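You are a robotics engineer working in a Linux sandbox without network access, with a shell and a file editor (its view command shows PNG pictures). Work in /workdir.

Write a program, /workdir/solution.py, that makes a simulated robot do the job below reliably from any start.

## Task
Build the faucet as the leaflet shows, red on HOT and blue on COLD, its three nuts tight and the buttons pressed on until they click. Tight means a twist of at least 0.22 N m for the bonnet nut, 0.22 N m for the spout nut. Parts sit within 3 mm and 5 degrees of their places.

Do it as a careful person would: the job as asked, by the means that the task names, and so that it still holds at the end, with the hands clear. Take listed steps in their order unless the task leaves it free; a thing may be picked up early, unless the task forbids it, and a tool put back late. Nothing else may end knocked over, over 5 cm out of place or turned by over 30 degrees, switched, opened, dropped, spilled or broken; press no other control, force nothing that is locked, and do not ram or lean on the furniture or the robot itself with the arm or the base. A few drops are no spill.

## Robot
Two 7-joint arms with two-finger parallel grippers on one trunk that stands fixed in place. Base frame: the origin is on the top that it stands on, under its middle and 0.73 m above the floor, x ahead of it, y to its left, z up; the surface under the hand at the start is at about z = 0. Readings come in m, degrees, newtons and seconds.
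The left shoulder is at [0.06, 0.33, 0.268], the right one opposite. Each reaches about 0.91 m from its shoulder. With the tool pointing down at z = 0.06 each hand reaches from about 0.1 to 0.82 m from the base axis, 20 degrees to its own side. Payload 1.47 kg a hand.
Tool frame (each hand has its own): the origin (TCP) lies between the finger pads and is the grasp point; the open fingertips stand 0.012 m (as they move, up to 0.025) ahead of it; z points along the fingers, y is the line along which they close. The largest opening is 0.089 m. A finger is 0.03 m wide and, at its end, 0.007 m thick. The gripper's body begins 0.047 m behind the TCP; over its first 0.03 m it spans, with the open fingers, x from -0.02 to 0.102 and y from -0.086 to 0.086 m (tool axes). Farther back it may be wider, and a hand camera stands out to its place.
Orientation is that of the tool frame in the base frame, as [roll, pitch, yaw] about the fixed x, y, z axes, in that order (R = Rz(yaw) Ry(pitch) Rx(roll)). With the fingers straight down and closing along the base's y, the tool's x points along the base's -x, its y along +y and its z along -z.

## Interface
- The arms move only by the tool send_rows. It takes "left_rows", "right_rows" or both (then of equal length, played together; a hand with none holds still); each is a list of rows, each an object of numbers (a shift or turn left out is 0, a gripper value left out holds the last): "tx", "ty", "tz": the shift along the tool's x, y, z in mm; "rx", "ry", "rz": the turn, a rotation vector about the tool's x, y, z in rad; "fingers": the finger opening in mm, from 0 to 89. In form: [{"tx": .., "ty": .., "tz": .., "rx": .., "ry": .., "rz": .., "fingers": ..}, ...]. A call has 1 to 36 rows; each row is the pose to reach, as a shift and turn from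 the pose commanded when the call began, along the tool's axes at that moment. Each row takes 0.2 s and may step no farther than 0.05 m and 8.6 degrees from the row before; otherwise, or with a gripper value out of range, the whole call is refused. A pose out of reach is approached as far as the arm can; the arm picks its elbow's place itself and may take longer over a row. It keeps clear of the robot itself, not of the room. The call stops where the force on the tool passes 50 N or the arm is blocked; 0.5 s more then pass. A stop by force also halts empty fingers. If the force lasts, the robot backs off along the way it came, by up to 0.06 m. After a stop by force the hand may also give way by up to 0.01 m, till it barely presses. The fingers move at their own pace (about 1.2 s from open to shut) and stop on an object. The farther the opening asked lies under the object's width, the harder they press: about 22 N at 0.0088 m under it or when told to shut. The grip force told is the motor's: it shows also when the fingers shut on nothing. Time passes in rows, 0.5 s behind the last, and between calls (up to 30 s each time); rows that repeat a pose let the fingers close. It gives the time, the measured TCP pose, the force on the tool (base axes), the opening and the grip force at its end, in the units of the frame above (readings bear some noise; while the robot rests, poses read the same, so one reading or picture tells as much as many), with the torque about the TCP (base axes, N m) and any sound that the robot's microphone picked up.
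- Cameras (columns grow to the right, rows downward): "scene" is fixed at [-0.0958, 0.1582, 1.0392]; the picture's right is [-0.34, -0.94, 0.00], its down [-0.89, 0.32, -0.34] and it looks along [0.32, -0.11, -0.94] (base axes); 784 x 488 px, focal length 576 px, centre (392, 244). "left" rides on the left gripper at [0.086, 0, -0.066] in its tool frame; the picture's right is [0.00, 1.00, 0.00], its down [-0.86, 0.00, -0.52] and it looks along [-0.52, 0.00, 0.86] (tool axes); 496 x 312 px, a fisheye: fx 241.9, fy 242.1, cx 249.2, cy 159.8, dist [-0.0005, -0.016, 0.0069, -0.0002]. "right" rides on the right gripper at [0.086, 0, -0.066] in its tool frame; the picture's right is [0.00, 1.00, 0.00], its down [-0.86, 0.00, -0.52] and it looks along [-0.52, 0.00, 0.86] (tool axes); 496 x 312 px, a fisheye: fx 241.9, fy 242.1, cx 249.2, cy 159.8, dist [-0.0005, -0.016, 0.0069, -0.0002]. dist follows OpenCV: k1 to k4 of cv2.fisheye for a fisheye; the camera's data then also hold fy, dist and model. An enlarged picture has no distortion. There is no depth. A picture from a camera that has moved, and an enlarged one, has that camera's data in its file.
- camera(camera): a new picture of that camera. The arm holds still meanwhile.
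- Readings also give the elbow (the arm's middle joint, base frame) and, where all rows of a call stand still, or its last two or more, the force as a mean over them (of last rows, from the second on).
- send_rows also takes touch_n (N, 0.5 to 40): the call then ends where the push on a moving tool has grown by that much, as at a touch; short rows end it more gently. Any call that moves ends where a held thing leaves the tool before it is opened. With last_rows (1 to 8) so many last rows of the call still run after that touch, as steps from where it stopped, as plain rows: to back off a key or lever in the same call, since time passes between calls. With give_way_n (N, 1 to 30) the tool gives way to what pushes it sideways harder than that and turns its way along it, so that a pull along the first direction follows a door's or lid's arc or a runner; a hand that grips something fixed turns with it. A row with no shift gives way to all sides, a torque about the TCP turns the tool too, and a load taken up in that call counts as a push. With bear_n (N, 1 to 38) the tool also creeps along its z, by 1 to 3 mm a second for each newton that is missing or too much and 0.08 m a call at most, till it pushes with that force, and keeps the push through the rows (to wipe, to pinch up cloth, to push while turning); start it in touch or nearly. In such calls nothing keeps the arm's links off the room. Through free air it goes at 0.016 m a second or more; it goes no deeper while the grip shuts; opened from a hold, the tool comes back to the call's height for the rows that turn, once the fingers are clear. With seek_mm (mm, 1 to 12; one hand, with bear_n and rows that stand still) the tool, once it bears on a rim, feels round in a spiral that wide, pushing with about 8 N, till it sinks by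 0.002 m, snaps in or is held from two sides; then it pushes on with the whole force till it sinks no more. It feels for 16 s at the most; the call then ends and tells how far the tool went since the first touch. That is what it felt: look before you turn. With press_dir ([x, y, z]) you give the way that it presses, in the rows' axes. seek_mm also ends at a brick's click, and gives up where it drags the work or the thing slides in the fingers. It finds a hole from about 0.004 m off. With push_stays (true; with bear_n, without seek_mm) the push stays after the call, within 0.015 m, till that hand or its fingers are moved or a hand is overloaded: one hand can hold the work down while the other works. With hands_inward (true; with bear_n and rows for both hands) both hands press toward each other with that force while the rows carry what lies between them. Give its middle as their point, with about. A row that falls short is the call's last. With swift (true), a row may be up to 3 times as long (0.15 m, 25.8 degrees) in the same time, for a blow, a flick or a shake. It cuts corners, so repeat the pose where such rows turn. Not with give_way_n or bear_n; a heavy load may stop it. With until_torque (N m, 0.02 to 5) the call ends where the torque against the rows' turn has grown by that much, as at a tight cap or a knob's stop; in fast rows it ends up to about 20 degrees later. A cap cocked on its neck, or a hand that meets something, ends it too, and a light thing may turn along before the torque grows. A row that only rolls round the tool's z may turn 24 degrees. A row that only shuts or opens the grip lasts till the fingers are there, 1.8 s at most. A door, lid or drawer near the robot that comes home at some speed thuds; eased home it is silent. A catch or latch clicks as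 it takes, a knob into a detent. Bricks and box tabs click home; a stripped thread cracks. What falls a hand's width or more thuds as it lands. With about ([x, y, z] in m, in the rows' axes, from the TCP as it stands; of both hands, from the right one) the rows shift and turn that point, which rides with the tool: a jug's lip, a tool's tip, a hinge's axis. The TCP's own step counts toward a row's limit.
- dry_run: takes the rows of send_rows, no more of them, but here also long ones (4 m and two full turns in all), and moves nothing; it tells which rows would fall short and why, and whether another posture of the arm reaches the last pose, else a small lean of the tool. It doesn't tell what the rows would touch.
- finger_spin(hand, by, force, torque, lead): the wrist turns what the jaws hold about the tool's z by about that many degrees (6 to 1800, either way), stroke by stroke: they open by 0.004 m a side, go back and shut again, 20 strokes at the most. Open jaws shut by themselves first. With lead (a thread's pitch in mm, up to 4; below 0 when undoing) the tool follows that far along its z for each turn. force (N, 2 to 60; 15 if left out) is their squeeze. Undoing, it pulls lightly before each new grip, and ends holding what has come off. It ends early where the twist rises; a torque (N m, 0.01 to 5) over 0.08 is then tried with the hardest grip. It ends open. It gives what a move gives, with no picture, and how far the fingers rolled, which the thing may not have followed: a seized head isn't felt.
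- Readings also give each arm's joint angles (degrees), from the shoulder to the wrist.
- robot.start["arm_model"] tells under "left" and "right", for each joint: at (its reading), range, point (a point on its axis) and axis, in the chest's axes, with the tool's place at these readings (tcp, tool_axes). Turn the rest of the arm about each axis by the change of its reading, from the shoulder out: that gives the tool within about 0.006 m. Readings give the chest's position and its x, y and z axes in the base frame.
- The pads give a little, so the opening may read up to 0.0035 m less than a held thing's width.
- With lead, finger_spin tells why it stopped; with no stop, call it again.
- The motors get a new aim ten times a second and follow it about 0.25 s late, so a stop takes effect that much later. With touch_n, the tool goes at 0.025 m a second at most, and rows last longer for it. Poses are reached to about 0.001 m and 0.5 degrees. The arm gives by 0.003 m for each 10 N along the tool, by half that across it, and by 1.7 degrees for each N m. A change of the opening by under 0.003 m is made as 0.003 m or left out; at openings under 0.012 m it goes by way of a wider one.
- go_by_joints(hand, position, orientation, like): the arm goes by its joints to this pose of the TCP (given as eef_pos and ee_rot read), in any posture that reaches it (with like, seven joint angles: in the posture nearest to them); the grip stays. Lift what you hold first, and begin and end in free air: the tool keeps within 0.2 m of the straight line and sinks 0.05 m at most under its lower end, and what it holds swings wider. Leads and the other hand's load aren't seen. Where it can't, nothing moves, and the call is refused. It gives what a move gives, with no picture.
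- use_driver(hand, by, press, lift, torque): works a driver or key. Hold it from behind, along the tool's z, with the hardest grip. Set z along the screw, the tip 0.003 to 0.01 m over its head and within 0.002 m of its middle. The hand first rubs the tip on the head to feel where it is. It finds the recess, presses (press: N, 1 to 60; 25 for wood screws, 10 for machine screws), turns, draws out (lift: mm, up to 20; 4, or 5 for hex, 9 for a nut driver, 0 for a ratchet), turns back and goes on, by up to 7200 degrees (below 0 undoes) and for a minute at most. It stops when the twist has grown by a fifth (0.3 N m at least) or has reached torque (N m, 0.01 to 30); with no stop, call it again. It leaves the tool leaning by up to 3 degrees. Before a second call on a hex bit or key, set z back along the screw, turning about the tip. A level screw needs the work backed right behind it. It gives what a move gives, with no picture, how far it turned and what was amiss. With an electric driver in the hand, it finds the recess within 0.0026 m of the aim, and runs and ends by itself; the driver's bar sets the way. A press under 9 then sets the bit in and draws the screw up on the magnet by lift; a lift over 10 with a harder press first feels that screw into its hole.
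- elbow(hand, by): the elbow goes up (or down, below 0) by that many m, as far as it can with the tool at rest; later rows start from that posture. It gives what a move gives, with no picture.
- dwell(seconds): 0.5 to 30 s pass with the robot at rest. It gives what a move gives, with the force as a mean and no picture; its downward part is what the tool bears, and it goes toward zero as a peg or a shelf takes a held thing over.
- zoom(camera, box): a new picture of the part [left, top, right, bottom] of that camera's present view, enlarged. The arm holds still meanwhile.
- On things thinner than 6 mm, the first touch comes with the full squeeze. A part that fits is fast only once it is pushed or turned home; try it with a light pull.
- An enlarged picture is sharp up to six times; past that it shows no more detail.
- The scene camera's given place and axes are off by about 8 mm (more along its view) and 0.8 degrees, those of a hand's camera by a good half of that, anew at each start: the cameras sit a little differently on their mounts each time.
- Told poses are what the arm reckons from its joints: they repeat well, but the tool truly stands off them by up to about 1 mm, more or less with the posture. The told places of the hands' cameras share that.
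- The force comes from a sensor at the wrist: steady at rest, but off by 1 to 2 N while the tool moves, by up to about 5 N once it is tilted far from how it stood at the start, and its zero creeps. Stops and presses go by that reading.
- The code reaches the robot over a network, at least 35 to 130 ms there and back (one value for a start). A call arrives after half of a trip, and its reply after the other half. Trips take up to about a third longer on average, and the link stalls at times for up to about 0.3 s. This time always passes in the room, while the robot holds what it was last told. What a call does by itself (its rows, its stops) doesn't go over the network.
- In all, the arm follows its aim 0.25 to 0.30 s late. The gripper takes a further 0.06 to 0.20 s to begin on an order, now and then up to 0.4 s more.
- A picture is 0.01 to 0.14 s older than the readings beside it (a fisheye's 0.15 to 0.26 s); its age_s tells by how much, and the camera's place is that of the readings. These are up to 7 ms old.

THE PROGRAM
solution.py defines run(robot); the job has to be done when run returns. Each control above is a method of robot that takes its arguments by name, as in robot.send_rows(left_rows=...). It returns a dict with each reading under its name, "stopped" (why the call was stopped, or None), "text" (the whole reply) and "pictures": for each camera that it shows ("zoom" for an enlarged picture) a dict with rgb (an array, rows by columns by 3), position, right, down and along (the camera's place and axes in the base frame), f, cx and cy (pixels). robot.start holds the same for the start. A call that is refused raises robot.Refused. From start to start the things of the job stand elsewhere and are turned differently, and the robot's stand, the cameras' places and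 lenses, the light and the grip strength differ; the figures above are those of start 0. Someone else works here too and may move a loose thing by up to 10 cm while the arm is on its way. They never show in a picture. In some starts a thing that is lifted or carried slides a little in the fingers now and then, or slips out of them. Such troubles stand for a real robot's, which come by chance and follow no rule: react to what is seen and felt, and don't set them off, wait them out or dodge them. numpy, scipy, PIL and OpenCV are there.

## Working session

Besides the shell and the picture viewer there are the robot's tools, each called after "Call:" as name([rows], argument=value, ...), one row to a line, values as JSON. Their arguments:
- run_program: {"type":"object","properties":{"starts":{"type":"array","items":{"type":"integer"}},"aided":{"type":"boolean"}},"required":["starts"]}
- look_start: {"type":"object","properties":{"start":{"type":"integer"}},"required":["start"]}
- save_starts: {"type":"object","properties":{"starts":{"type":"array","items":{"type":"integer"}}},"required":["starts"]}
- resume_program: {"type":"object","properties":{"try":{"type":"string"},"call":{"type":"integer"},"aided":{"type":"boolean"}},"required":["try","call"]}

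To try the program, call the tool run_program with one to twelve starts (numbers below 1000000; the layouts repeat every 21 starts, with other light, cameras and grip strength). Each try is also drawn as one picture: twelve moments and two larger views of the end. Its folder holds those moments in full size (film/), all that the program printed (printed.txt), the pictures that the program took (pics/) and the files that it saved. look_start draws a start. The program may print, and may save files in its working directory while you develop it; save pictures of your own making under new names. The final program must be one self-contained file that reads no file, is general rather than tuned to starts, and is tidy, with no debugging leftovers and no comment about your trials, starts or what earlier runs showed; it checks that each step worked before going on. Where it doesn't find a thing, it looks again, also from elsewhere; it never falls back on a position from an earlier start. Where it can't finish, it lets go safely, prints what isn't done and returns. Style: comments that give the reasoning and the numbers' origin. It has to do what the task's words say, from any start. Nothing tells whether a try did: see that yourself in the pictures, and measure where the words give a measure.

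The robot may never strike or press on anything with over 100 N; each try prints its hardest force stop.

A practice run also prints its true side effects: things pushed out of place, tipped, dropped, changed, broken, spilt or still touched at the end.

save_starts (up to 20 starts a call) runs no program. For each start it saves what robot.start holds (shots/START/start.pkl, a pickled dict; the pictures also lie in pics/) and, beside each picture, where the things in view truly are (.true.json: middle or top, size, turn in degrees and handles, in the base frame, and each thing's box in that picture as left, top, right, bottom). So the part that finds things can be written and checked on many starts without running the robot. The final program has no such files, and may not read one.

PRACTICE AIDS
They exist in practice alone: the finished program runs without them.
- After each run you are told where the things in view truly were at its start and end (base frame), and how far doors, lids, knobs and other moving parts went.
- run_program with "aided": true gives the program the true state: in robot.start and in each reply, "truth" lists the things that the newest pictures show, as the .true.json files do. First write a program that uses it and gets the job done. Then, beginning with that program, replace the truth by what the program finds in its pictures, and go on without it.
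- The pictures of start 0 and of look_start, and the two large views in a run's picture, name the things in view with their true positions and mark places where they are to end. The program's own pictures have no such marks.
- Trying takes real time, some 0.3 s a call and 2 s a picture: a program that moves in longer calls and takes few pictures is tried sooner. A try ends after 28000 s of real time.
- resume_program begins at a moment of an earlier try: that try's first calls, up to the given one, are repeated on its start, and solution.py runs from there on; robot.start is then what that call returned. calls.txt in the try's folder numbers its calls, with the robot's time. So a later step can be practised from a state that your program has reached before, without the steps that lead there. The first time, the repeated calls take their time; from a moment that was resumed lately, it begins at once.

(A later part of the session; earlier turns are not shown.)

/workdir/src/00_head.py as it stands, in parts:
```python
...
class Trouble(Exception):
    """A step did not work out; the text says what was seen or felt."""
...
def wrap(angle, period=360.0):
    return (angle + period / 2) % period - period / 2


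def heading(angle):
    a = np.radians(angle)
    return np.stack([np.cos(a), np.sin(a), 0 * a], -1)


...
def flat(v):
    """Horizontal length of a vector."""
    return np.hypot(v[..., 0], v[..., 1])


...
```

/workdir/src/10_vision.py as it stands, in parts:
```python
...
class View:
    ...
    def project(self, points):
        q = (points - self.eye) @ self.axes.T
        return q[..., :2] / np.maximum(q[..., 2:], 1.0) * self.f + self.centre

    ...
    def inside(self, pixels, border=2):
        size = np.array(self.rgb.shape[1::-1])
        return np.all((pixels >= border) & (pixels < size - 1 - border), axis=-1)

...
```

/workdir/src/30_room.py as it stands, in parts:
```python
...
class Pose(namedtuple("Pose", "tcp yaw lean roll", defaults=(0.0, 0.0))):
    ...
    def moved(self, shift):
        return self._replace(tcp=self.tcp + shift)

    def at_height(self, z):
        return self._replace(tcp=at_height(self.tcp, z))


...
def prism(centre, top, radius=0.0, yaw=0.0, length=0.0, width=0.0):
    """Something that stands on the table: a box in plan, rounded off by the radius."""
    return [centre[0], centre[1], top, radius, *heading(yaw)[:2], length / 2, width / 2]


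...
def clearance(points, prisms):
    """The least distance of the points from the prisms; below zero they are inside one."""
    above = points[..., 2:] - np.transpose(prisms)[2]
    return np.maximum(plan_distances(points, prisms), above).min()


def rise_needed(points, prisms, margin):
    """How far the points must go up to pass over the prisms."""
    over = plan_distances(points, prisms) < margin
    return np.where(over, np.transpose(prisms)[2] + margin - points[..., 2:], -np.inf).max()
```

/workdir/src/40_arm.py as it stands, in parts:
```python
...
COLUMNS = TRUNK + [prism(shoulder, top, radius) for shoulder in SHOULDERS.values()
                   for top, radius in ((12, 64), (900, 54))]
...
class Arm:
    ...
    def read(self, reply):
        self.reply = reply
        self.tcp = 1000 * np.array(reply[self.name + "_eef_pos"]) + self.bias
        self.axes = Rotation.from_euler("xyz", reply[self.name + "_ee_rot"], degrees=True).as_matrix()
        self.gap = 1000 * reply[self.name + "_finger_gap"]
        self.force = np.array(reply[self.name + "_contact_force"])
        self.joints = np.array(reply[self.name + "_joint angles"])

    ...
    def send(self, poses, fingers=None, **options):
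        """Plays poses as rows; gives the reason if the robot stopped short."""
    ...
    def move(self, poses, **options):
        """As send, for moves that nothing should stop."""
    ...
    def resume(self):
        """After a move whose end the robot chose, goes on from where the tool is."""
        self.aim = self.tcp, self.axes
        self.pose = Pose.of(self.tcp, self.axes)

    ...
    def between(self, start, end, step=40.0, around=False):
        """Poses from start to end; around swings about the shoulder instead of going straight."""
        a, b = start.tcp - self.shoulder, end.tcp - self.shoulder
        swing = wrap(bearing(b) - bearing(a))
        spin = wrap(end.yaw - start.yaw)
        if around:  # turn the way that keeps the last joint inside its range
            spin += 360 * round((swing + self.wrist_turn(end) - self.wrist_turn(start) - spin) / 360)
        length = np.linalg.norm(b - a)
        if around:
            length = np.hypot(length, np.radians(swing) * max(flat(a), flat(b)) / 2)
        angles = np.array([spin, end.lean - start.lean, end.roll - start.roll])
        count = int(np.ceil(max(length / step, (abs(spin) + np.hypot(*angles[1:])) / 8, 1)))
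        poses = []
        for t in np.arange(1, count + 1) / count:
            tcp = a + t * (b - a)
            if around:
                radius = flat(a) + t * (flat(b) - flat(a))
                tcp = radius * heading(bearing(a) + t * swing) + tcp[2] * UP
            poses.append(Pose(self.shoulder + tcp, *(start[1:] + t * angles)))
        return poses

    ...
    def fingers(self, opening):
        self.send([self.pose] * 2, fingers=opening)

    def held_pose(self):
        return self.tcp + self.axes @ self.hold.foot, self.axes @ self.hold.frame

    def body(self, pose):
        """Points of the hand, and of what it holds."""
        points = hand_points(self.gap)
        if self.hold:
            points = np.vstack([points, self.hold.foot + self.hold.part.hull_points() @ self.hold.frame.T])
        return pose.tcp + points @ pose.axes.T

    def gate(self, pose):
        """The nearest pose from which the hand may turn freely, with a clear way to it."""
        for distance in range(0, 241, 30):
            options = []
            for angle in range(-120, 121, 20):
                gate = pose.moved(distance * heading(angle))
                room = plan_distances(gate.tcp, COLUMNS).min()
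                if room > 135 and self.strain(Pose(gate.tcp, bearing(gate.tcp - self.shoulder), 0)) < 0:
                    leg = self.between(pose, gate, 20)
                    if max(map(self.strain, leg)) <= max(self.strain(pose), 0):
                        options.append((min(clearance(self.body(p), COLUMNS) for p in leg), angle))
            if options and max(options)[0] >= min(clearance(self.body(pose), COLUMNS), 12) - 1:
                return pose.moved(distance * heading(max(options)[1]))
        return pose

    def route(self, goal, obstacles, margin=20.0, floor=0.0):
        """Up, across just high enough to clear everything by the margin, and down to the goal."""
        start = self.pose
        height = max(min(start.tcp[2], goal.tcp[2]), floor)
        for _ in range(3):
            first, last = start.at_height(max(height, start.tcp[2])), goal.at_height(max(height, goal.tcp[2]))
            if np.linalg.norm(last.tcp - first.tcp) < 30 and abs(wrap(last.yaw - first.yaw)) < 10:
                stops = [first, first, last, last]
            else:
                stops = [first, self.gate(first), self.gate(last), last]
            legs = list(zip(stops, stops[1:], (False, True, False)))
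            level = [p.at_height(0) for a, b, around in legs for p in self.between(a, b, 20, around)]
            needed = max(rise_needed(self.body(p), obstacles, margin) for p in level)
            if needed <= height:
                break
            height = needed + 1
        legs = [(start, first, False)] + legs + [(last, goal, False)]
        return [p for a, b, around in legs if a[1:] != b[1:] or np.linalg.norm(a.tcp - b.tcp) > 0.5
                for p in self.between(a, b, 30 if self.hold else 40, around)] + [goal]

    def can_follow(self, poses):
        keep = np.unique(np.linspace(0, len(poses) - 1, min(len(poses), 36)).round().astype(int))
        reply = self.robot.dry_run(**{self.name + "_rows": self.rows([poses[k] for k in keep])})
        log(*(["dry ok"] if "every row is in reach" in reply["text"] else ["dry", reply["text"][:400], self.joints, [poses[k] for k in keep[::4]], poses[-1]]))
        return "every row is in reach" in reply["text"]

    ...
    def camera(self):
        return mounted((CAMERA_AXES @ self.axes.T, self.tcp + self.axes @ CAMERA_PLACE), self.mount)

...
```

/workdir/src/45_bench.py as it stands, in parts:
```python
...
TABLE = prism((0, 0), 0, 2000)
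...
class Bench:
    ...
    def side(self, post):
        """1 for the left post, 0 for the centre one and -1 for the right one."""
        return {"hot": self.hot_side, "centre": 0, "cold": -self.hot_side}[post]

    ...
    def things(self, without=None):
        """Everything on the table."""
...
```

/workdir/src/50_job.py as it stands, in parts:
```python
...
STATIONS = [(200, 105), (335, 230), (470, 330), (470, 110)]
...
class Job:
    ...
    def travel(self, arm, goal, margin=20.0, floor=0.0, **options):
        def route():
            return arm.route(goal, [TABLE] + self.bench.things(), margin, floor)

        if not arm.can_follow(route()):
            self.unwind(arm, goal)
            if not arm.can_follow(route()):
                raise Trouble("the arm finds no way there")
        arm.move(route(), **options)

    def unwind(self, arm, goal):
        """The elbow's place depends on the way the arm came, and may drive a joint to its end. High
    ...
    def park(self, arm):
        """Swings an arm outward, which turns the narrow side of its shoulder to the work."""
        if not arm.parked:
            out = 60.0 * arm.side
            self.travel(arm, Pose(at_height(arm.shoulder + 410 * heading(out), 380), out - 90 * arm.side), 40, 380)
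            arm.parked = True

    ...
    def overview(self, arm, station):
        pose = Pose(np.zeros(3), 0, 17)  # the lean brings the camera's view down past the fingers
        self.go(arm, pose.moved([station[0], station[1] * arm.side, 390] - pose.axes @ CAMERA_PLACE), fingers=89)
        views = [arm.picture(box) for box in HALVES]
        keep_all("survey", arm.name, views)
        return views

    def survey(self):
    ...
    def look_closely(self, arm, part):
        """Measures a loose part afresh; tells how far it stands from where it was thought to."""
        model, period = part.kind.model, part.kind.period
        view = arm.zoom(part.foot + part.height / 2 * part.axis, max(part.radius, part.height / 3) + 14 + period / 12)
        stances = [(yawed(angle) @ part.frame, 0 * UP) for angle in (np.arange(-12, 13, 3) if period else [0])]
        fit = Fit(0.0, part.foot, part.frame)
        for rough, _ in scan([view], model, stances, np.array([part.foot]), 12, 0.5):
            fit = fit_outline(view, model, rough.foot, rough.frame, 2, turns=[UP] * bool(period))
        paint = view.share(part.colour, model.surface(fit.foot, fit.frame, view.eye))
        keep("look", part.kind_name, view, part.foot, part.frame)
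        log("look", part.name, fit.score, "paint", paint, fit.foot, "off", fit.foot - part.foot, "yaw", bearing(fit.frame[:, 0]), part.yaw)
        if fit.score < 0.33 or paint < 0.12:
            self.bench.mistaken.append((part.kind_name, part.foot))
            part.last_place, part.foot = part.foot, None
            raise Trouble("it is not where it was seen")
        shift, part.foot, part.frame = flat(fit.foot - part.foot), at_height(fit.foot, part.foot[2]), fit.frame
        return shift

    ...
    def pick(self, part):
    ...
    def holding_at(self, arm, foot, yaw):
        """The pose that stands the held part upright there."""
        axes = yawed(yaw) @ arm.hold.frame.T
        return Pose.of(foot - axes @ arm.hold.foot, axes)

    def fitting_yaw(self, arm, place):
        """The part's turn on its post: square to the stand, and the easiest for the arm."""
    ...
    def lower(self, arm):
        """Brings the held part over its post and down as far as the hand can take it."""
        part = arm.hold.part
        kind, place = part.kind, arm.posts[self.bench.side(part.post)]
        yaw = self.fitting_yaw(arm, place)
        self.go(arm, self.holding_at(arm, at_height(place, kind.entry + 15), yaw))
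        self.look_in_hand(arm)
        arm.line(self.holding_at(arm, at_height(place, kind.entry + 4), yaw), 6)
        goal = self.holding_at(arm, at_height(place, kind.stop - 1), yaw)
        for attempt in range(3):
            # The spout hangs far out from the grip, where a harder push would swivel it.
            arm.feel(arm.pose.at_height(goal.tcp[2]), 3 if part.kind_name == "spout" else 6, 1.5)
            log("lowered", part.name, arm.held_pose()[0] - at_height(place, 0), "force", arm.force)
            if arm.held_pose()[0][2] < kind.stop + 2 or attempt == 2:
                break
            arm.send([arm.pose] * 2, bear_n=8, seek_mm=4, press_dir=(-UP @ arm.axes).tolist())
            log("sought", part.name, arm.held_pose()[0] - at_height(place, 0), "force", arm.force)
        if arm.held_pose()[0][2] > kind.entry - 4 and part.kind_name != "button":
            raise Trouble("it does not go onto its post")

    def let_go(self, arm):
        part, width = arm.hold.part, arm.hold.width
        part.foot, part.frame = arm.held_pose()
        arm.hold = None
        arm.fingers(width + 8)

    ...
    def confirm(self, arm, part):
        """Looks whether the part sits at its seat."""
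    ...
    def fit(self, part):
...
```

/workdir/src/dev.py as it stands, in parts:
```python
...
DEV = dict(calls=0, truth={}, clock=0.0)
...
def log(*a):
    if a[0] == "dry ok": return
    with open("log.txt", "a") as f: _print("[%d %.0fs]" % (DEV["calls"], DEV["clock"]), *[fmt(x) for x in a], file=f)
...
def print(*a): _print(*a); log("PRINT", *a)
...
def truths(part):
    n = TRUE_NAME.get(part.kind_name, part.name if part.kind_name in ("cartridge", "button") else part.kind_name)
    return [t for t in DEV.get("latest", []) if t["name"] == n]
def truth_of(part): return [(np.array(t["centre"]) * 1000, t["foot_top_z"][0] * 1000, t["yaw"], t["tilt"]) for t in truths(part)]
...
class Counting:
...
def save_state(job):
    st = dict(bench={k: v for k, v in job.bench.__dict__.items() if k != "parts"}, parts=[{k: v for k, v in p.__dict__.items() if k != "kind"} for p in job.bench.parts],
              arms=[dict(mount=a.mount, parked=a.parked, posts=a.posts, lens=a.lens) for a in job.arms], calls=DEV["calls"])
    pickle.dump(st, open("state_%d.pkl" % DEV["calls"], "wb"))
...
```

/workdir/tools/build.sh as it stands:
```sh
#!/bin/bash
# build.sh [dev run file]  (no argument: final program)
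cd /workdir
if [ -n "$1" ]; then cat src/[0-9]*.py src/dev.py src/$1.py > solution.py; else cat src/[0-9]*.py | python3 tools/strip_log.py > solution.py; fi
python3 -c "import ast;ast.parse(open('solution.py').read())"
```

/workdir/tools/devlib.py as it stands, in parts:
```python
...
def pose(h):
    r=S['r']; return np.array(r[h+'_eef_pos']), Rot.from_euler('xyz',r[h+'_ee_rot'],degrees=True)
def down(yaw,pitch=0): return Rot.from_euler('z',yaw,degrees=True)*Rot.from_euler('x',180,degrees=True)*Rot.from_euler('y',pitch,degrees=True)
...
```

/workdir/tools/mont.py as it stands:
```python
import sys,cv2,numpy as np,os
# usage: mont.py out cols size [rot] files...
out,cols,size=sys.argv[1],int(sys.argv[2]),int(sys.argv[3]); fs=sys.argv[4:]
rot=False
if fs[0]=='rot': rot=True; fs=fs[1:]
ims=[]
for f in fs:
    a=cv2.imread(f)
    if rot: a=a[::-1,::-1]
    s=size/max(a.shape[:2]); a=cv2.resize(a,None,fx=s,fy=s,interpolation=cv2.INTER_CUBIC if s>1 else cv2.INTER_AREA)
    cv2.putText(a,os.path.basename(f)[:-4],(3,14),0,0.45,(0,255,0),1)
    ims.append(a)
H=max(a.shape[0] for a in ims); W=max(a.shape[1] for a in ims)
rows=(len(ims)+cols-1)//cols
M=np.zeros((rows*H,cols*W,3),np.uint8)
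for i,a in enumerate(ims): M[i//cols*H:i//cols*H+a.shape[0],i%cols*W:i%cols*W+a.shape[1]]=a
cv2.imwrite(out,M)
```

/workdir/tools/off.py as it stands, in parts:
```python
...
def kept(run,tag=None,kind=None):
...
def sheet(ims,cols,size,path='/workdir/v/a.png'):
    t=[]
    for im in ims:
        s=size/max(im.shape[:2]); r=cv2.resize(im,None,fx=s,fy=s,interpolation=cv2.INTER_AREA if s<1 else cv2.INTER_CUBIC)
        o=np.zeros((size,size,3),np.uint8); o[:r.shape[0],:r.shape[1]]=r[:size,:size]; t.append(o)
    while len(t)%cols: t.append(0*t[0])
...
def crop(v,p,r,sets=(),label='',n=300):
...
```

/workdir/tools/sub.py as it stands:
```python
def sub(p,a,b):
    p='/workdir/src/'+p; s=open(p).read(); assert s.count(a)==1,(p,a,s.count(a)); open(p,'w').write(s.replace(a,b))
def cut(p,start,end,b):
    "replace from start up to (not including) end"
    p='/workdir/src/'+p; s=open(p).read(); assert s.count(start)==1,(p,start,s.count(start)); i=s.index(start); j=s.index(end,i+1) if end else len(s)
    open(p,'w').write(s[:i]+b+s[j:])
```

```bash
cd /workdir
python3 - <<'E'
exec(open('/workdir/tools/sub.py').read())
cut('40_arm.py','    def route(','    def can_follow(','''    def route(self, goal, obstacles, margin=20.0, floor=0.0):
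        """Across to the goal over everything by the margin, and never under the floor. The way
        rises late and sinks early, so that a part that slips has but a short way to fall."""
        start = self.pose
        low = max(min(start.tcp[2], goal.tcp[2]), floor)
        first, last = start.at_height(max(low, start.tcp[2])), goal.at_height(max(low, goal.tcp[2]))
        step = 30 if self.hold else 40
        if flat(last.tcp - first.tcp) < 30 and abs(wrap(last.yaw - first.yaw)) < 10:
            plan = [first] + self.between(first, last, step)
        else:
            stops = [first, self.gate(first), self.gate(last), last]
            plan = [first] + [p for a, b, around in zip(stops, stops[1:], (False, True, False)) if a is not b
                              for p in self.between(a.at_height(0), b.at_height(0), step, around)]
        needed = [max(rise_needed(self.body(p.at_height(0)), obstacles, margin), low) for p in plan]
        needed = ndimage.maximum_filter1d(needed, 3, mode="nearest")  # so that the steps between are clear too
        needed[0], needed[-1] = max(needed[0], start.tcp[2]), max(needed[-1], goal.tcp[2])
        heights = np.minimum(np.maximum.accumulate(needed), np.maximum.accumulate(needed[::-1])[::-1])
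        if not self.hold:
            heights = np.maximum(heights, np.linspace(heights[0], heights[-1], len(plan)))
        stops = [start] + [p.at_height(z) for p, z in zip(plan, heights)] + [goal]
        return [p for a, b in zip(stops, stops[1:]) if a[1:] != b[1:] or np.linalg.norm(a.tcp - b.tcp) > 0.5
                for p in self.between(a, b, step + 8)] + [goal]

''')
sub('40_arm.py','(abs(spin) + np.hypot(*angles[1:])) / 8, 1)))','(abs(spin) + np.hypot(*angles[1:])) / 8 - 0.01, 1)))')
sub('40_arm.py','''            if options and max(options)[0] >= min(clearance(self.body(pose), COLUMNS), 12) - 1:
                return pose.moved(distance * heading(max(options)[1]))''','''            if options and max(options)[0] >= min(clearance(self.body(pose), COLUMNS), 12) - 1:
                return pose.moved(distance * heading(max(options)[1])) if distance else pose''')
sub('50_job.py','''        def route():
            return arm.route(goal, [TABLE] + self.bench.things(), margin, floor)

        if not arm.can_follow(route()):
            self.unwind(arm, goal)
            if not arm.can_follow(route()):
                raise Trouble("the arm finds no way there")
        arm.move(route(), **options)
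''','''        for attempt in range(3):
            if attempt == 2:
                self.unwind(arm, goal)
            route = arm.route(goal, [TABLE] + self.bench.things(), margin, max(floor, 180 * (attempt == 1)))
            if arm.can_follow(route):
                return arm.move(route, **options)
        raise Trouble("the arm finds no way there")
''')
sub('50_job.py','if fit.score < 0.33 or paint < 0.12:','if fit.score < 0.33 or paint < 0.12 and fit.score < 0.6:')
E
cat > src/dev_drop.py <<'E'


def run(robot):
    robot = Counting(robot); job = Job(robot); job.survey(); save_state(job)
    rng = np.random.default_rng(int(abs(job.bench.parts[0].foot[0]) * 1000))
    out = []
    for part in job.bench.parts:
        try:
            if part.foot is None: continue
            arm = job.pick(part); place = arm.posts[job.bench.side(part.post)]; yaw = job.fitting_yaw(arm, place)
            goal = job.holding_at(arm, at_height(place, part.kind.entry + 15), yaw)
            route = arm.route(goal, [TABLE] + job.bench.things())
            if not arm.can_follow(route): route = arm.route(goal, [TABLE] + job.bench.things(), 20, 180)
            k = rng.integers(1, len(route)) if part.kind_name != "plate" or rng.random() < 0.5 else None
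            if k is None:
                job.lower(arm); job.let_go(arm); job.confirm(arm, part); continue
            if k > 20: arm.move(route[:k - 20]); route = route[k - 20:]; k = 20
            rows = arm.rows(route[:k + 1])
            for r in rows[k - 1:]: r["fingers"] = arm.hold.width + 8
            hold = arm.hold; arm.hold = None
            arm.read(robot.send_rows(**{arm.name + "_rows": rows})); arm.resume()
            part.last_place = route[k - 1].tcp + route[k - 1].axes @ hold.foot
            log("FORCED", part.name, k, len(route), part.last_place)
        except Trouble as t:
            log("TROUBLE", part.name, t)
            for a in job.arms:
                if a.hold: part.last_place = a.held_pose()[0]; a.hold = None; a.fingers(80)
        for a in job.arms:
            if not a.parked: a.send(a.between(a.pose, a.pose.at_height(max(a.tcp[2], 200))))
        robot.dwell(seconds=2); robot.camera(camera="scene"); log("FELL", part.name, truth_of(part))
        out.append((part.name, part.last_place, truths(part)))
    job.bench.holders.append(prism((0, 0), 140, 2000))
    truth = {}
    for arm in job.arms:
        for st in STATIONS:
            job.overview(arm, st)
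            for t in DEV["latest"]: truth[t["name"], tuple(np.round(t["centre"], 2))] = t
    pickle.dump((out, list(truth.values())), open("drops.pkl", "wb"))
    for arm in job.arms: job.park(arm)
    robot.camera(camera="scene")
E
tools/build.sh dev_drop
```

```text
(no output)
```

Call:
run_program(starts=[3,7,11,13,15,2], aided=true)

```text
start 3: the program ran to its end; ended at 506 s after 373 calls; force stops 0; side effects: none; picture: runs/028_start3/film.png
truly, at the start (base frame, m): cover plate middle [0.221, -0.075, 0.007], turned -110.0 degrees; valve seal middle [0.108, -0.133, 0.007], turned -126.0 degrees; hot cartridge middle [0.191, 0.173, 0.037], turned -107.0 degrees; valve shroud middle [0.333, -0.265, 0.025], turned -87.0 degrees; cross handle middle [0.448, 0.072, 0.008], turned -36.0 degrees; valve seal middle [0.194, -0.295, 0.007], turned -91.0 degrees; cold cartridge middle [0.22, 0.269, 0.037], turned -107.0 degrees; valve shroud middle [0.327, -0.346, 0.025], turned -71.0 degrees; cross handle middle [0.429, 0.238, 0.008], turned -71.0 degrees; spray diverter middle [0.205, 0.221, 0.022], turned -107.0 degrees; bearing ring middle [0.525, -0.343, 0.004], turned -73.0 degrees; swivel spout middle [0.382, 0.363, 0.056], turned -77.0 degrees; bonnet nut middle [0.312, 0.159, 0.009], turned -73.0 degrees; hot button middle [0.464, -0.251, 0.006], turned -119.0 degrees; bonnet nut middle [0.304, 0.241, 0.009], turned -69.0 degrees; cold button middle [0.404, -0.219, 0.006], turned -83.0 degrees
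truly, at the end (base frame, m): cover plate middle [0.36, -0.05, 0.07], turned -90.0 degrees; valve seal middle [0.191, -0.124, 0.009], turned -92.0 degrees; hot cartridge middle [0.204, 0.171, 0.027], turned -92.0 degrees; valve shroud middle [0.343, -0.247, 0.025], turned -80.0 degrees; cross handle middle [0.412, -0.137, 0.008], turned -42.0 degrees; valve seal middle [0.303, -0.324, 0.009], turned -126.0 degrees; cold cartridge middle [0.264, 0.207, 0.014], turned -135.0 degrees; valve shroud middle [0.336, -0.329, 0.025], turned -67.0 degrees; cross handle middle [0.44, 0.202, 0.008], turned -47.0 degrees; spray diverter middle [0.239, 0.198, 0.006], turned 117.0 degrees; bearing ring middle [0.465, -0.08, 0.004], turned 142.0 degrees; swivel spout middle [0.399, 0.158, 0.033], turned -93.0 degrees; bonnet nut middle [0.312, 0.159, 0.009], turned -73.0 degrees; hot button middle [0.453, -0.217, 0.006], turned -114.0 degrees; bonnet nut middle [0.319, 0.212, 0.009], turned -82.0 degrees; cold button middle [0.361, -0.152, 0.079], turned 91.0 degrees

start 7: the program ran to its end; ended at 483 s after 367 calls; force stops 0; side effects: none; picture: runs/028_start7/film.png
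truly, at the start (base frame, m): cover plate middle [0.23, -0.071, 0.007], turned -78.0 degrees; valve seal middle [0.198, -0.271, 0.007], turned -120.0 degrees; hot cartridge middle [0.154, 0.104, 0.037], turned -97.0 degrees; valve shroud middle [0.319, -0.257, 0.025], turned -86.0 degrees; cross handle middle [0.459, 0.07, 0.008], turned -55.0 degrees; valve seal middle [0.135, -0.203, 0.007], turned -126.0 degrees; cold cartridge middle [0.165, 0.204, 0.037], turned -97.0 degrees; valve shroud middle [0.245, -0.367, 0.025], turned -102.0 degrees; cross handle middle [0.401, 0.226, 0.008], turned -30.0 degrees; spray diverter middle [0.159, 0.154, 0.022], turned -97.0 degrees; bearing ring middle [0.581, -0.278, 0.004], turned -93.0 degrees; swivel spout middle [0.327, 0.331, 0.056], turned -90.0 degrees; bonnet nut middle [0.26, 0.159, 0.009], turned -121.0 degrees; hot button middle [0.33, -0.354, 0.006], turned -65.0 degrees; bonnet nut middle [0.323, 0.215, 0.009], turned -89.0 degrees; cold button middle [0.427, -0.199, 0.006], turned -103.0 degrees
truly, at the end (base frame, m): cover plate middle [0.269, -0.065, 0.008], turned -83.0 degrees; valve seal middle [0.467, -0.217, 0.009], turned -90.0 degrees; hot cartridge middle [0.537, 0.036, 0.014], turned -170.0 degrees; valve shroud middle [0.252, -0.339, 0.025], turned 13.0 degrees; cross handle middle [0.422, 0.043, 0.008], turned -168.0 degrees; valve seal middle [0.121, -0.127, 0.007], turned -119.0 degrees; cold cartridge middle [0.148, 0.056, 0.014], turned -75.0 degrees; valve shroud middle [0.419, -0.323, 0.025], turned 97.0 degrees; cross handle middle [0.421, 0.175, 0.008], turned 157.0 degrees; spray diverter middle [0.21, 0.136, 0.006], turned -168.0 degrees; bearing ring middle [0.516, -0.147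, 0.004], turned -57.0 degrees; swivel spout middle [0.33, 0.325, 0.068], turned -90.0 degrees; bonnet nut middle [0.522, -0.06, 0.009], turned 79.0 degrees; hot button middle [0.394, -0.259, 0.006], turned -41.0 degrees; bonnet nut middle [0.355, 0.291, 0.016], turned -107.0 degrees; cold button middle [0.439, -0.16, 0.006], turned -157.0 degrees

start 11: the program ran to its end; ended at 546 s after 380 calls; force stops 0; side effects: none; picture: runs/028_start11/film.png
truly, at the start (base frame, m): cover plate middle [0.233, -0.071, 0.007], turned -87.0 degrees; valve seal middle [0.157, -0.131, 0.007], turned -82.0 degrees; hot cartridge middle [0.196, 0.134, 0.037], turned -87.0 degrees; valve shroud middle [0.333, -0.258, 0.025], turned -101.0 degrees; cross handle middle [0.466, 0.142, 0.008], turned -90.0 degrees; valve seal middle [0.275, -0.288, 0.007], turned -81.0 degrees; cold cartridge middle [0.19, 0.233, 0.037], turned -87.0 degrees; valve shroud middle [0.318, -0.368, 0.025], turned -108.0 degrees; cross handle middle [0.441, 0.243, 0.008], turned -29.0 degrees; spray diverter middle [0.193, 0.183, 0.022], turned -87.0 degrees; bearing ring middle [0.561, -0.313, 0.004], turned -78.0 degrees; swivel spout middle [0.427, 0.359, 0.056], turned -108.0 degrees; bonnet nut middle [0.311, 0.15, 0.009], turned -107.0 degrees; hot button middle [0.45, -0.351, 0.006], turned -106.0 degrees; bonnet nut middle [0.263, 0.221, 0.009], turned -71.0 degrees; cold button middle [0.473, -0.172, 0.006], turned -73.0 degrees
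truly, at the end (base frame, m): cover plate middle [0.359, -0.05, 0.07], turned -90.0 degrees; valve seal middle [0.185, -0.095, 0.007], turned -69.0 degrees; hot cartridge middle [0.528, 0.074, 0.014], turned -168.0 degrees; valve shroud middle [0.422, 0.034, 0.024], turned 17.0 degrees; cross handle middle [0.516, 0.164, 0.008], turned -93.0 degrees; valve seal middle [0.362, -0.241, 0.009], turned -156.0 degrees; cold cartridge middle [0.111, -0.048, 0.014], turned 108.0 degrees; valve shroud middle [0.33, -0.341, 0.025], turned -85.0 degrees; cross handle middle [0.437, 0.249, 0.008], turned -19.0 degrees; spray diverter middle [0.268, 0.189, 0.006], turned -135.0 degrees; bearing ring middle [0.494, -0.089, 0.004], turned 15.0 degrees; swivel spout middle [0.418, 0.205, 0.015], turned 76.0 degrees; bonnet nut middle [0.319, 0.14, 0.009], turned -102.0 degrees; hot button middle [0.493, -0.094, 0.009], turned -39.0 degrees; bonnet nut middle [0.265, 0.225, 0.009], turned -68.0 degrees; cold button middle [0.564, -0.346, 0.009], turned 90.0 degrees

start 13: the program ran to its end; ended at 484 s after 358 calls; force stops 0; side effects: none; picture: runs/028_start13/film.png
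truly, at the start (base frame, m): cover plate middle [0.242, -0.062, 0.007], turned -107.0 degrees; valve seal middle [0.147, -0.175, 0.007], turned -79.0 degrees; hot cartridge middle [0.175, 0.118, 0.037], turned -120.0 degrees; valve shroud middle [0.324, -0.255, 0.025], turned -124.0 degrees; cross handle middle [0.367, 0.142, 0.008], turned -88.0 degrees; valve seal middle [0.308, -0.351, 0.007], turned -111.0 degrees; cold cartridge middle [0.225, 0.205, 0.037], turned -120.0 degrees; valve shroud middle [0.184, -0.25, 0.025], turned -105.0 degrees; cross handle middle [0.395, 0.25, 0.008], turned -46.0 degrees; spray diverter middle [0.2, 0.162, 0.022], turned -120.0 degrees; bearing ring middle [0.498, -0.37, 0.004], turned -89.0 degrees; swivel spout middle [0.278, 0.375, 0.056], turned -80.0 degrees; bonnet nut middle [0.3, 0.153, 0.009], turned -98.0 degrees; hot button middle [0.516, -0.279, 0.006], turned -90.0 degrees; bonnet nut middle [0.302, 0.217, 0.009], turned -76.0 degrees; cold button middle [0.385, -0.304, 0.006], turned -85.0 degrees
truly, at the end (base frame, m):

start 15: the program ran to its end; ended at 485 s after 369 calls; force stops 0; side effects: none; picture: runs/028_start15/film.png
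truly, at the start (base frame, m): cover plate middle [0.241, -0.075, 0.007], turned -87.0 degrees; valve seal middle [0.167, -0.19, 0.007], turned -62.0 degrees; hot cartridge middle [0.177, 0.111, 0.037], turned -74.0 degrees; valve shroud middle [0.313, -0.27, 0.025], turned -77.0 degrees; cross handle middle [0.394, 0.153, 0.008], turned -77.0 degrees; valve seal middle [0.246, -0.3, 0.007], turned -123.0 degrees; cold cartridge middle [0.149, 0.207, 0.037], turned -74.0 degrees; valve shroud middle [0.302, -0.374, 0.025], turned -86.0 degrees; cross handle middle [0.403, 0.243, 0.008], turned -35.0 degrees; spray diverter middle [0.163, 0.159, 0.022], turned -74.0 degrees; bearing ring middle [0.538, -0.248, 0.004], turned -121.0 degrees; swivel spout middle [0.331, 0.377, 0.056], turned -63.0 degrees; bonnet nut middle [0.261, 0.184, 0.009], turned -86.0 degrees; hot button middle [0.371, -0.374, 0.006], turned -74.0 degrees; bonnet nut middle [0.318, 0.258, 0.009], turned -90.0 degrees; cold button middle [0.397, -0.245, 0.006], turned -89.0 degrees
truly, at the end (base frame, m): cover plate middle [0.273, -0.071, 0.008], turned -86.0 degrees; valve seal middle [0.271, -0.132, 0.016], turned -90.0 degrees; hot cartridge middle [0.242, 0.053, 0.03], turned -68.0 degrees; valve shroud middle [0.38, -0.245, 0.025], turned -39.0 degrees; cross handle middle [0.385, 0.144, 0.008], turned -99.0 degrees; valve seal middle [0.236, -0.298, 0.009], turned 5.0 degrees; cold cartridge middle [0.266, 0.047, 0.018], turned -59.0 degrees; valve shroud middle [0.328, -0.319, 0.025], turned -24.0 degrees; cross handle middle [0.398, 0.25, 0.008], turned -21.0 degrees; spray diverter middle [0.268, -0.07, 0.009], turned -22.0 degrees; bearing ring middle [0.455, 0.027, 0.004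], turned -75.0 degrees; swivel spout middle [0.38, 0.209, 0.025], turned -66.0 degrees; bonnet nut middle [0.304, 0.13, 0.009], turned -90.0 degrees; hot button middle [0.476, 0.078, 0.009], turned -2.0 degrees; bonnet nut middle [0.356, 0.118, 0.009], turned -141.0 degrees; cold button middle [0.399, -0.219, 0.006], turned -124.0 degrees

start 2: the program ran to its end; ended at 523 s after 381 calls; force stops 0; side effects: none; picture: runs/028_start2/film.png
truly, at the start (base frame, m): cover plate middle [0.249, -0.087, 0.007], turned -119.0 degrees; valve seal middle [0.235, -0.245, 0.007], turned -82.0 degrees; hot cartridge middle [0.201, 0.153, 0.037], turned -105.0 degrees; valve shroud middle [0.295, -0.269, 0.025], turned -86.0 degrees; cross handle middle [0.403, 0.135, 0.008], turned -43.0 degrees; valve seal middle [0.167, -0.273, 0.007], turned -79.0 degrees; cold cartridge middle [0.226, 0.25, 0.037], turned -105.0 degrees; valve shroud middle [0.315, -0.372, 0.025], turned -114.0 degrees; cross handle middle [0.5, 0.163, 0.008], turned -69.0 degrees; spray diverter middle [0.213, 0.201, 0.022], turned -105.0 degrees; bearing ring middle [0.457, -0.365, 0.004], turned -78.0 degrees; swivel spout middle [0.28, 0.342, 0.056], turned -100.0 degrees; bonnet nut middle [0.306, 0.138, 0.009], turned -86.0 degrees; hot button middle [0.355, -0.31, 0.006], turned -124.0 degrees; bonnet nut middle [0.306, 0.24, 0.009], turned -74.0 degrees; cold button middle [0.413, -0.253, 0.006], turned -57.0 degrees
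truly, at the end (base frame, m): cover plate middle [0.252, -0.054, 0.007], turned -79.0 degrees; valve seal middle [0.243, -0.284, 0.007], turned -88.0 degrees; hot cartridge middle [0.2, 0.11, 0.014], turned -92.0 degrees; valve shroud middle [0.294, -0.267, 0.025], turned -92.0 degrees; cross handle middle [0.471, 0.108, 0.008], turned 120.0 degrees; valve seal middle [0.189, -0.262, 0.007], turned -73.0 degrees; cold cartridge middle [0.237, 0.247, 0.036], turned -91.0 degrees; valve shroud middle [0.382, -0.229, 0.025], turned -131.0 degrees; cross handle middle [0.476, 0.17, 0.008], turned -62.0 degrees; spray diverter middle [0.334, 0.06, 0.006], turned 106.0 degrees; bearing ring middle [0.445, -0.245, 0.004], turned -38.0 degrees; swivel spout middle [0.27, 0.135, 0.015], turned -140.0 degrees; bonnet nut middle [0.298, 0.141, 0.009], turned -87.0 degrees; hot button middle [0.398, -0.215, 0.056], turned -96.0 degrees; bonnet nut middle [0.324, 0.13, 0.017], turned -151.0 degrees; cold button middle [0.419, -0.258, 0.006], turned -38.0 degrees
```

```bash
cd /workdir; grep -h "TROUBLE\|unwi\|dry\|short" runs/028*/log.txt | cut -c1-220; python3 - <<'E'
import pickle,glob,numpy as np,collections
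np.set_printoptions(precision=0,suppress=True)
R=collections.defaultdict(list)
for d in sorted(glob.glob('/workdir/runs/028*')):
    out,T=pickle.load(open(d+'/drops.pkl','rb')); prev={}
    for name,place,ts in out:
        if not ts or place is None: continue
        k=ts[0]['name']
        c=[np.array(t['centre'])*1000 for t in ts]
        if k in prev and len(ts)==2: i=int(np.argmax([np.linalg.norm(x-prev[k]) for x in c]))
        else: i=int(np.argmin([np.linalg.norm((x-place)[:2]) for x in c]))
        prev[k]=c[i]
        R[k.replace('hot ','').replace('cold ','')].append('h%d>d%d,t%d,z%d'%(place[2],np.linalg.norm((c[i]-place)[:2]),ts[i]['tilt'],c[i][2]))
for k,v in R.items(): print(k,' '.join(v))
print(T[0])
E
for s in 3 7 11 13 15 2; do ls runs/028_start$s/pics/*scene.png | tail -1; done > /tmp/l; python3 tools/mont.py v/a.png 2 784 $(cat /tmp/l)
```

```text
[3 5s] dry left hand would fall short: row 27 (row 27: joint 1, 7 at its end (1 is at the shoulder); short by 0.001 m and 39.0 degrees; another posture of the arm reaches the last pose) [  70.8  -25.3  -46.4  120.4  -18.
[4 5s] dry left hand would fall short: row 27 (row 27: joint 1, 7 at its end (1 is at the shoulder); short by 0.001 m and 39.0 degrees; another posture of the arm reaches the last pose) [  70.8  -25.3  -46.4  120.4  -18.
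[4 5s] unwind left [  70.8  -25.3  -46.4  120.4  -18.4   78.2 -148.8]
[211 331s] TROUBLE hot bonnet nut the fingers met something on the way down
[294 444s] TROUBLE hot handle the fingers met something on the way down
[307 458s] dry left hand would fall short: row 23, 24, 25, 26 (row 23: joint 1 at its end (1 is at the shoulder); short by 0.009 m and 5.0 degrees; another posture of the arm reaches the last pose) [129.7 -57.9 -98.1 127
[256 361s] TROUBLE cold shroud it is not where it was seen
[278 385s] dry right hand would fall short: row 23, 24, 25, 26, 27, 28, 29, 30, 31, 32, 33 (row 23: joint 7 at its end (1 is at the shoulder); short by 0.004 m and 77.0 degrees; another posture of the arm reaches the las
[300 418s] TROUBLE cold handle the fingers met something on the way down
[309 432s] TROUBLE hot button it is not where it was seen
[316 439s] TROUBLE cold button it is not where it was seen
[3 5s] dry left hand would fall short: row 27 (row 27: joint 1, 7 at its end (1 is at the shoulder); short by 0.001 m and 39.0 degrees; another posture of the arm reaches the last pose) [  50.8  -19.5  -13.6  119.2   -4.
[4 5s] dry left hand would fall short: row 27 (row 27: joint 1, 7 at its end (1 is at the shoulder); short by 0.001 m and 39.0 degrees; another posture of the arm reaches the last pose) [  50.8  -19.5  -13.6  119.2   -4.
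[4 5s] unwind left [  50.8  -19.5  -13.6  119.2   -4.6   79.9 -141.2]
[247 345s] TROUBLE hot shroud it is not where it was seen
[304 412s] TROUBLE cold handle the fingers met something on the way down
[327 443s] TROUBLE cold button it is not where it was seen
[3 5s] dry left hand would fall short: row 25, 26, 27 (row 25: joint 1, 7 at its end (1 is at the shoulder); short by 0.001 m and 38.0 degrees; another posture of the arm reaches the last pose) [  61.8  -31.6  -24.1  123
[4 5s] dry left hand would fall short: row 25, 26, 27 (row 25: joint 1, 7 at its end (1 is at the shoulder); short by 0.001 m and 38.0 degrees; another posture of the arm reaches the last pose) [  61.8  -31.6  -24.1  123
[4 5s] unwind left [  61.8  -31.6  -24.1  123.   -12.5   86.5 -138.3]
[222 321s] TROUBLE cold bonnet nut the fingers met something on the way down
[241 351s] short [ 3.4 -0.8  2.6] [ 20.1 -33.3 -57.7 104.1 -27.6  94.6 -64.9]
[279 398s] TROUBLE spout nut it slipped out of the fingers
[309 439s] dry left hand would fall short: row 26, 27, 28, 29, 30, 31, 32, 33 (row 26: the arm would meet the robot's body; short by 0.003 m and 109.0 degrees; another posture of the arm reaches the last pose) [ 52.8   4
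[339 479s] TROUBLE cold button the fingers met something on the way down
[211 301s] TROUBLE cold bonnet nut the fingers met something on the way down
[304 425s] short [-2.3 -1.1  3.1] [-30.4 -13.8 -25.4 105.2  -5.5  87.5 -85.1]
[3 5s] dry left hand would fall short: row 27 (row 27: joint 1, 7 at its end (1 is at the shoulder); short by 0.001 m and 39.0 degrees; another posture of the arm reaches the last pose) [  61.6  -29.8  -23.7  121.7  -11.
[4 5s] dry left hand would fall short: row 27 (row 27: joint 1, 7 at its end (1 is at the shoulder); short by 0.001 m and 39.0 degrees; another posture of the arm reaches the last pose) [  61.6  -29.8  -23.7  121.7  -11.
[4 5s] unwind left [  61.6  -29.8  -23.7  121.7  -11.6   86.  -138.5]
[126 183s] TROUBLE hot seal the fingers did not close on it
[265 360s] TROUBLE spout nut the fingers met something on the way down
spray diverter h62>d73,t90,z6 h88>d13,t90,z6 h145>d93,t102,z9 h129>d8,t90,z6 h42>d20,t90,z6 h42>d31,t90,z6
valve seal h29>d6,t0,z7 h129>d56,t90,z10 h70>d61,t90,z9 h129>d71,t180,z7 h70>d22,t90,z9 h106>d18,t90,z16 h69>d6,t0,z7 h69>d53,t0,z7 h29>d14,t90,z9 h82>d71,t90,z9 h98>d156,t90,z9
bearing ring h148>d95,t0,z4 h116>d8,t0,z4 h145>d116,t0,z4 h61>d7,t0,z4 h145>d87,t180,z4 h173>d24,t0,z4
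cartridge h129>d173,t81,z14 h145>d244,t81,z14 h106>d55,t87,z13 h82>d33,t81,z14 h41>d21,t0,z32 h83>d44,t73,z18 h62>d52,t81,z14 h42>d11,t56,z36 h42>d20,t96,z27 h42>d50,t81,z14 h124>d178,t81,z14 h114>d165,t81,z14
bonnet nut h97>d13,t0,z9 h129>d92,t0,z9 h166>d189,t90,z19 h129>d1,t0,z9 h83>d11,t0,z9 h129>d34,t34,z18 h37>d13,t0,z9 h147>d137,t0,z9 h145>d190,t180,z9
swivel spout h110>d161,t96,z15 h80>d80,t14,z25 h110>d84,t14,z25 h129>d162,t96,z15 h80>d81,t8,z33 h50>d90,t7,z68
valve shroud h145>d160,t90,z24 h29>d5,t0,z25 h97>d106,t90,z24 h0>d32,t0,z25 h0>d76,t0,z25 h29>d8,t0,z25 h67>d5,t0,z25 h129>d66,t180,z25 h98>d4,t0,z25 h30>d3,t0,z25 h113>d75,t0,z25 h129>d169,t180,z25
cross handle h154>d59,t0,z8 h129>d32,t160,z12 h56>d12,t0,z8 h53>d28,t0,z8 h154>d107,t180,z8 h80>d43,t180,z8 h166>d53,t180,z8 h129>d37,t0,z8 h115>d80,t0,z8
button h131>d166,t146,z9 h82>d212,t90,z9 h0>d34,t0,z6 h0>d41,t0,z6 h141>d113,t90,z9 h0>d25,t0,z6 h104>d2,t0,z56 h38>d16,t0,z6 h166>d1,t0,z79 h79>d5,t0,z6 h83>d40,t0,z6
cover plate h56>d2,t0,z7 h145>d43,t179,z8 h145>d18,t0,z7 h122>d2,t1,z8
{'name': 'cover plate', 'centre': [0.269, -0.065, 0.008], 'size': [0.258, 0.054, 0.014], 'yaw': -83.0, 'tilt': 1, 'foot_top_z': [0.0, 0.016]}
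```

View /workdir/v/a.png

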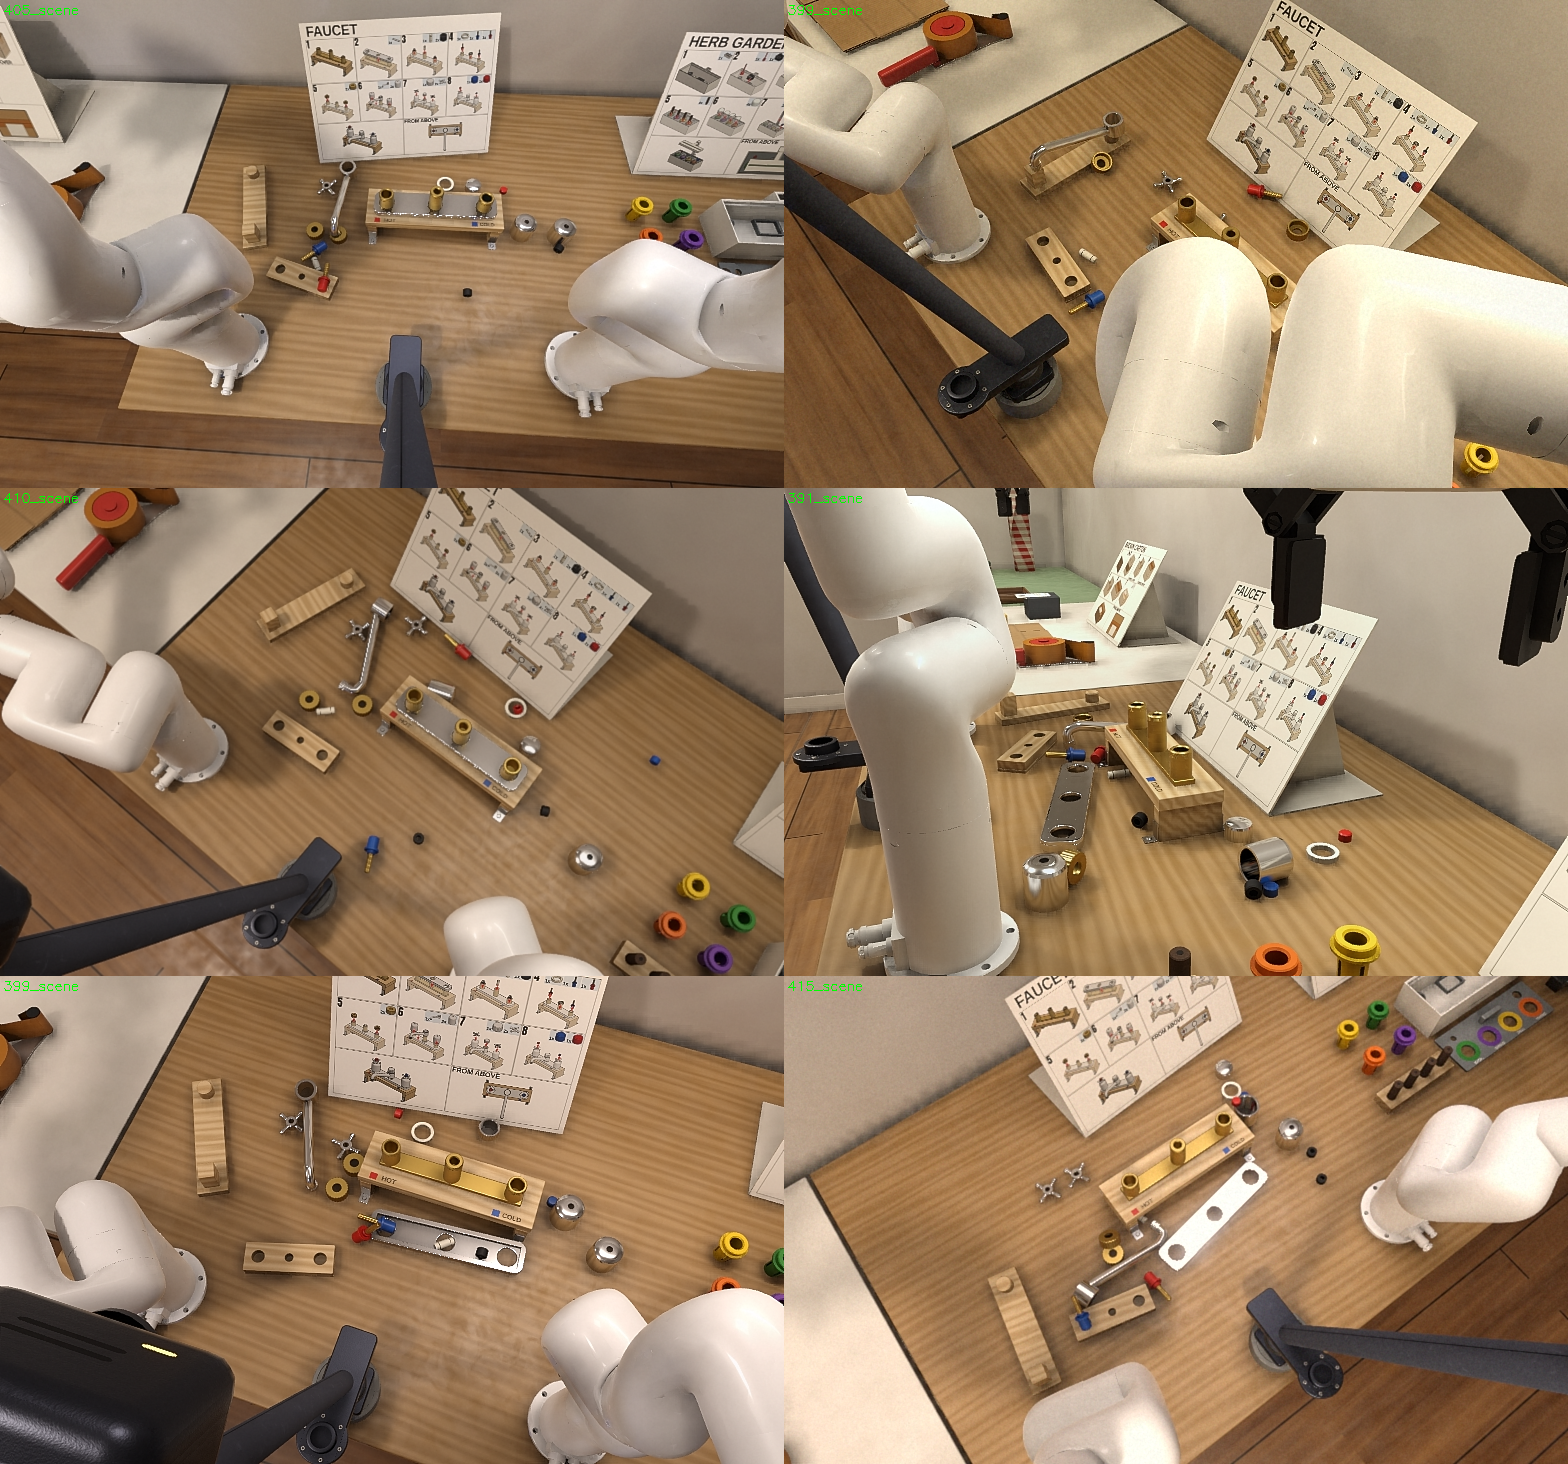

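```bash
cd /workdir
cat > tools/t12.py <<'E'
ONLY='01234'
exec(open('/workdir/tools/off.py').read())
ims=[]
for s in (3,7,11,13,15,2):
    run='028_start%d'%s
    V=[k[2] for k in kept(run,'survey') if k[0].startswith('028s%d:'%s)][-16:]
    out,T=pickle.load(open('/workdir/runs/%s/drops.pkl'%run,'rb'))
    for t in T:
        if t['tilt']>100 or (t['tilt']>60 and t['name'] in('spray diverter','hot button','cold button','bonnet nut')):
            c=np.array(t['centre'])*1000
            v=min([v for v in V if v.inside(v.project(c),20)],key=lambda v:np.linalg.norm(v.eye-c),default=None)
            if v: ims.append(crop(v,c,max(t['size'])*600+6 if 'plate' not in t['name'] else 60,label='%s %d s%d'%(t['name'][-8:],t['tilt'],s),n=200))
sheet(ims,7,200); print(len(ims))
E
python3 tools/t12.py
```

```text
22
```

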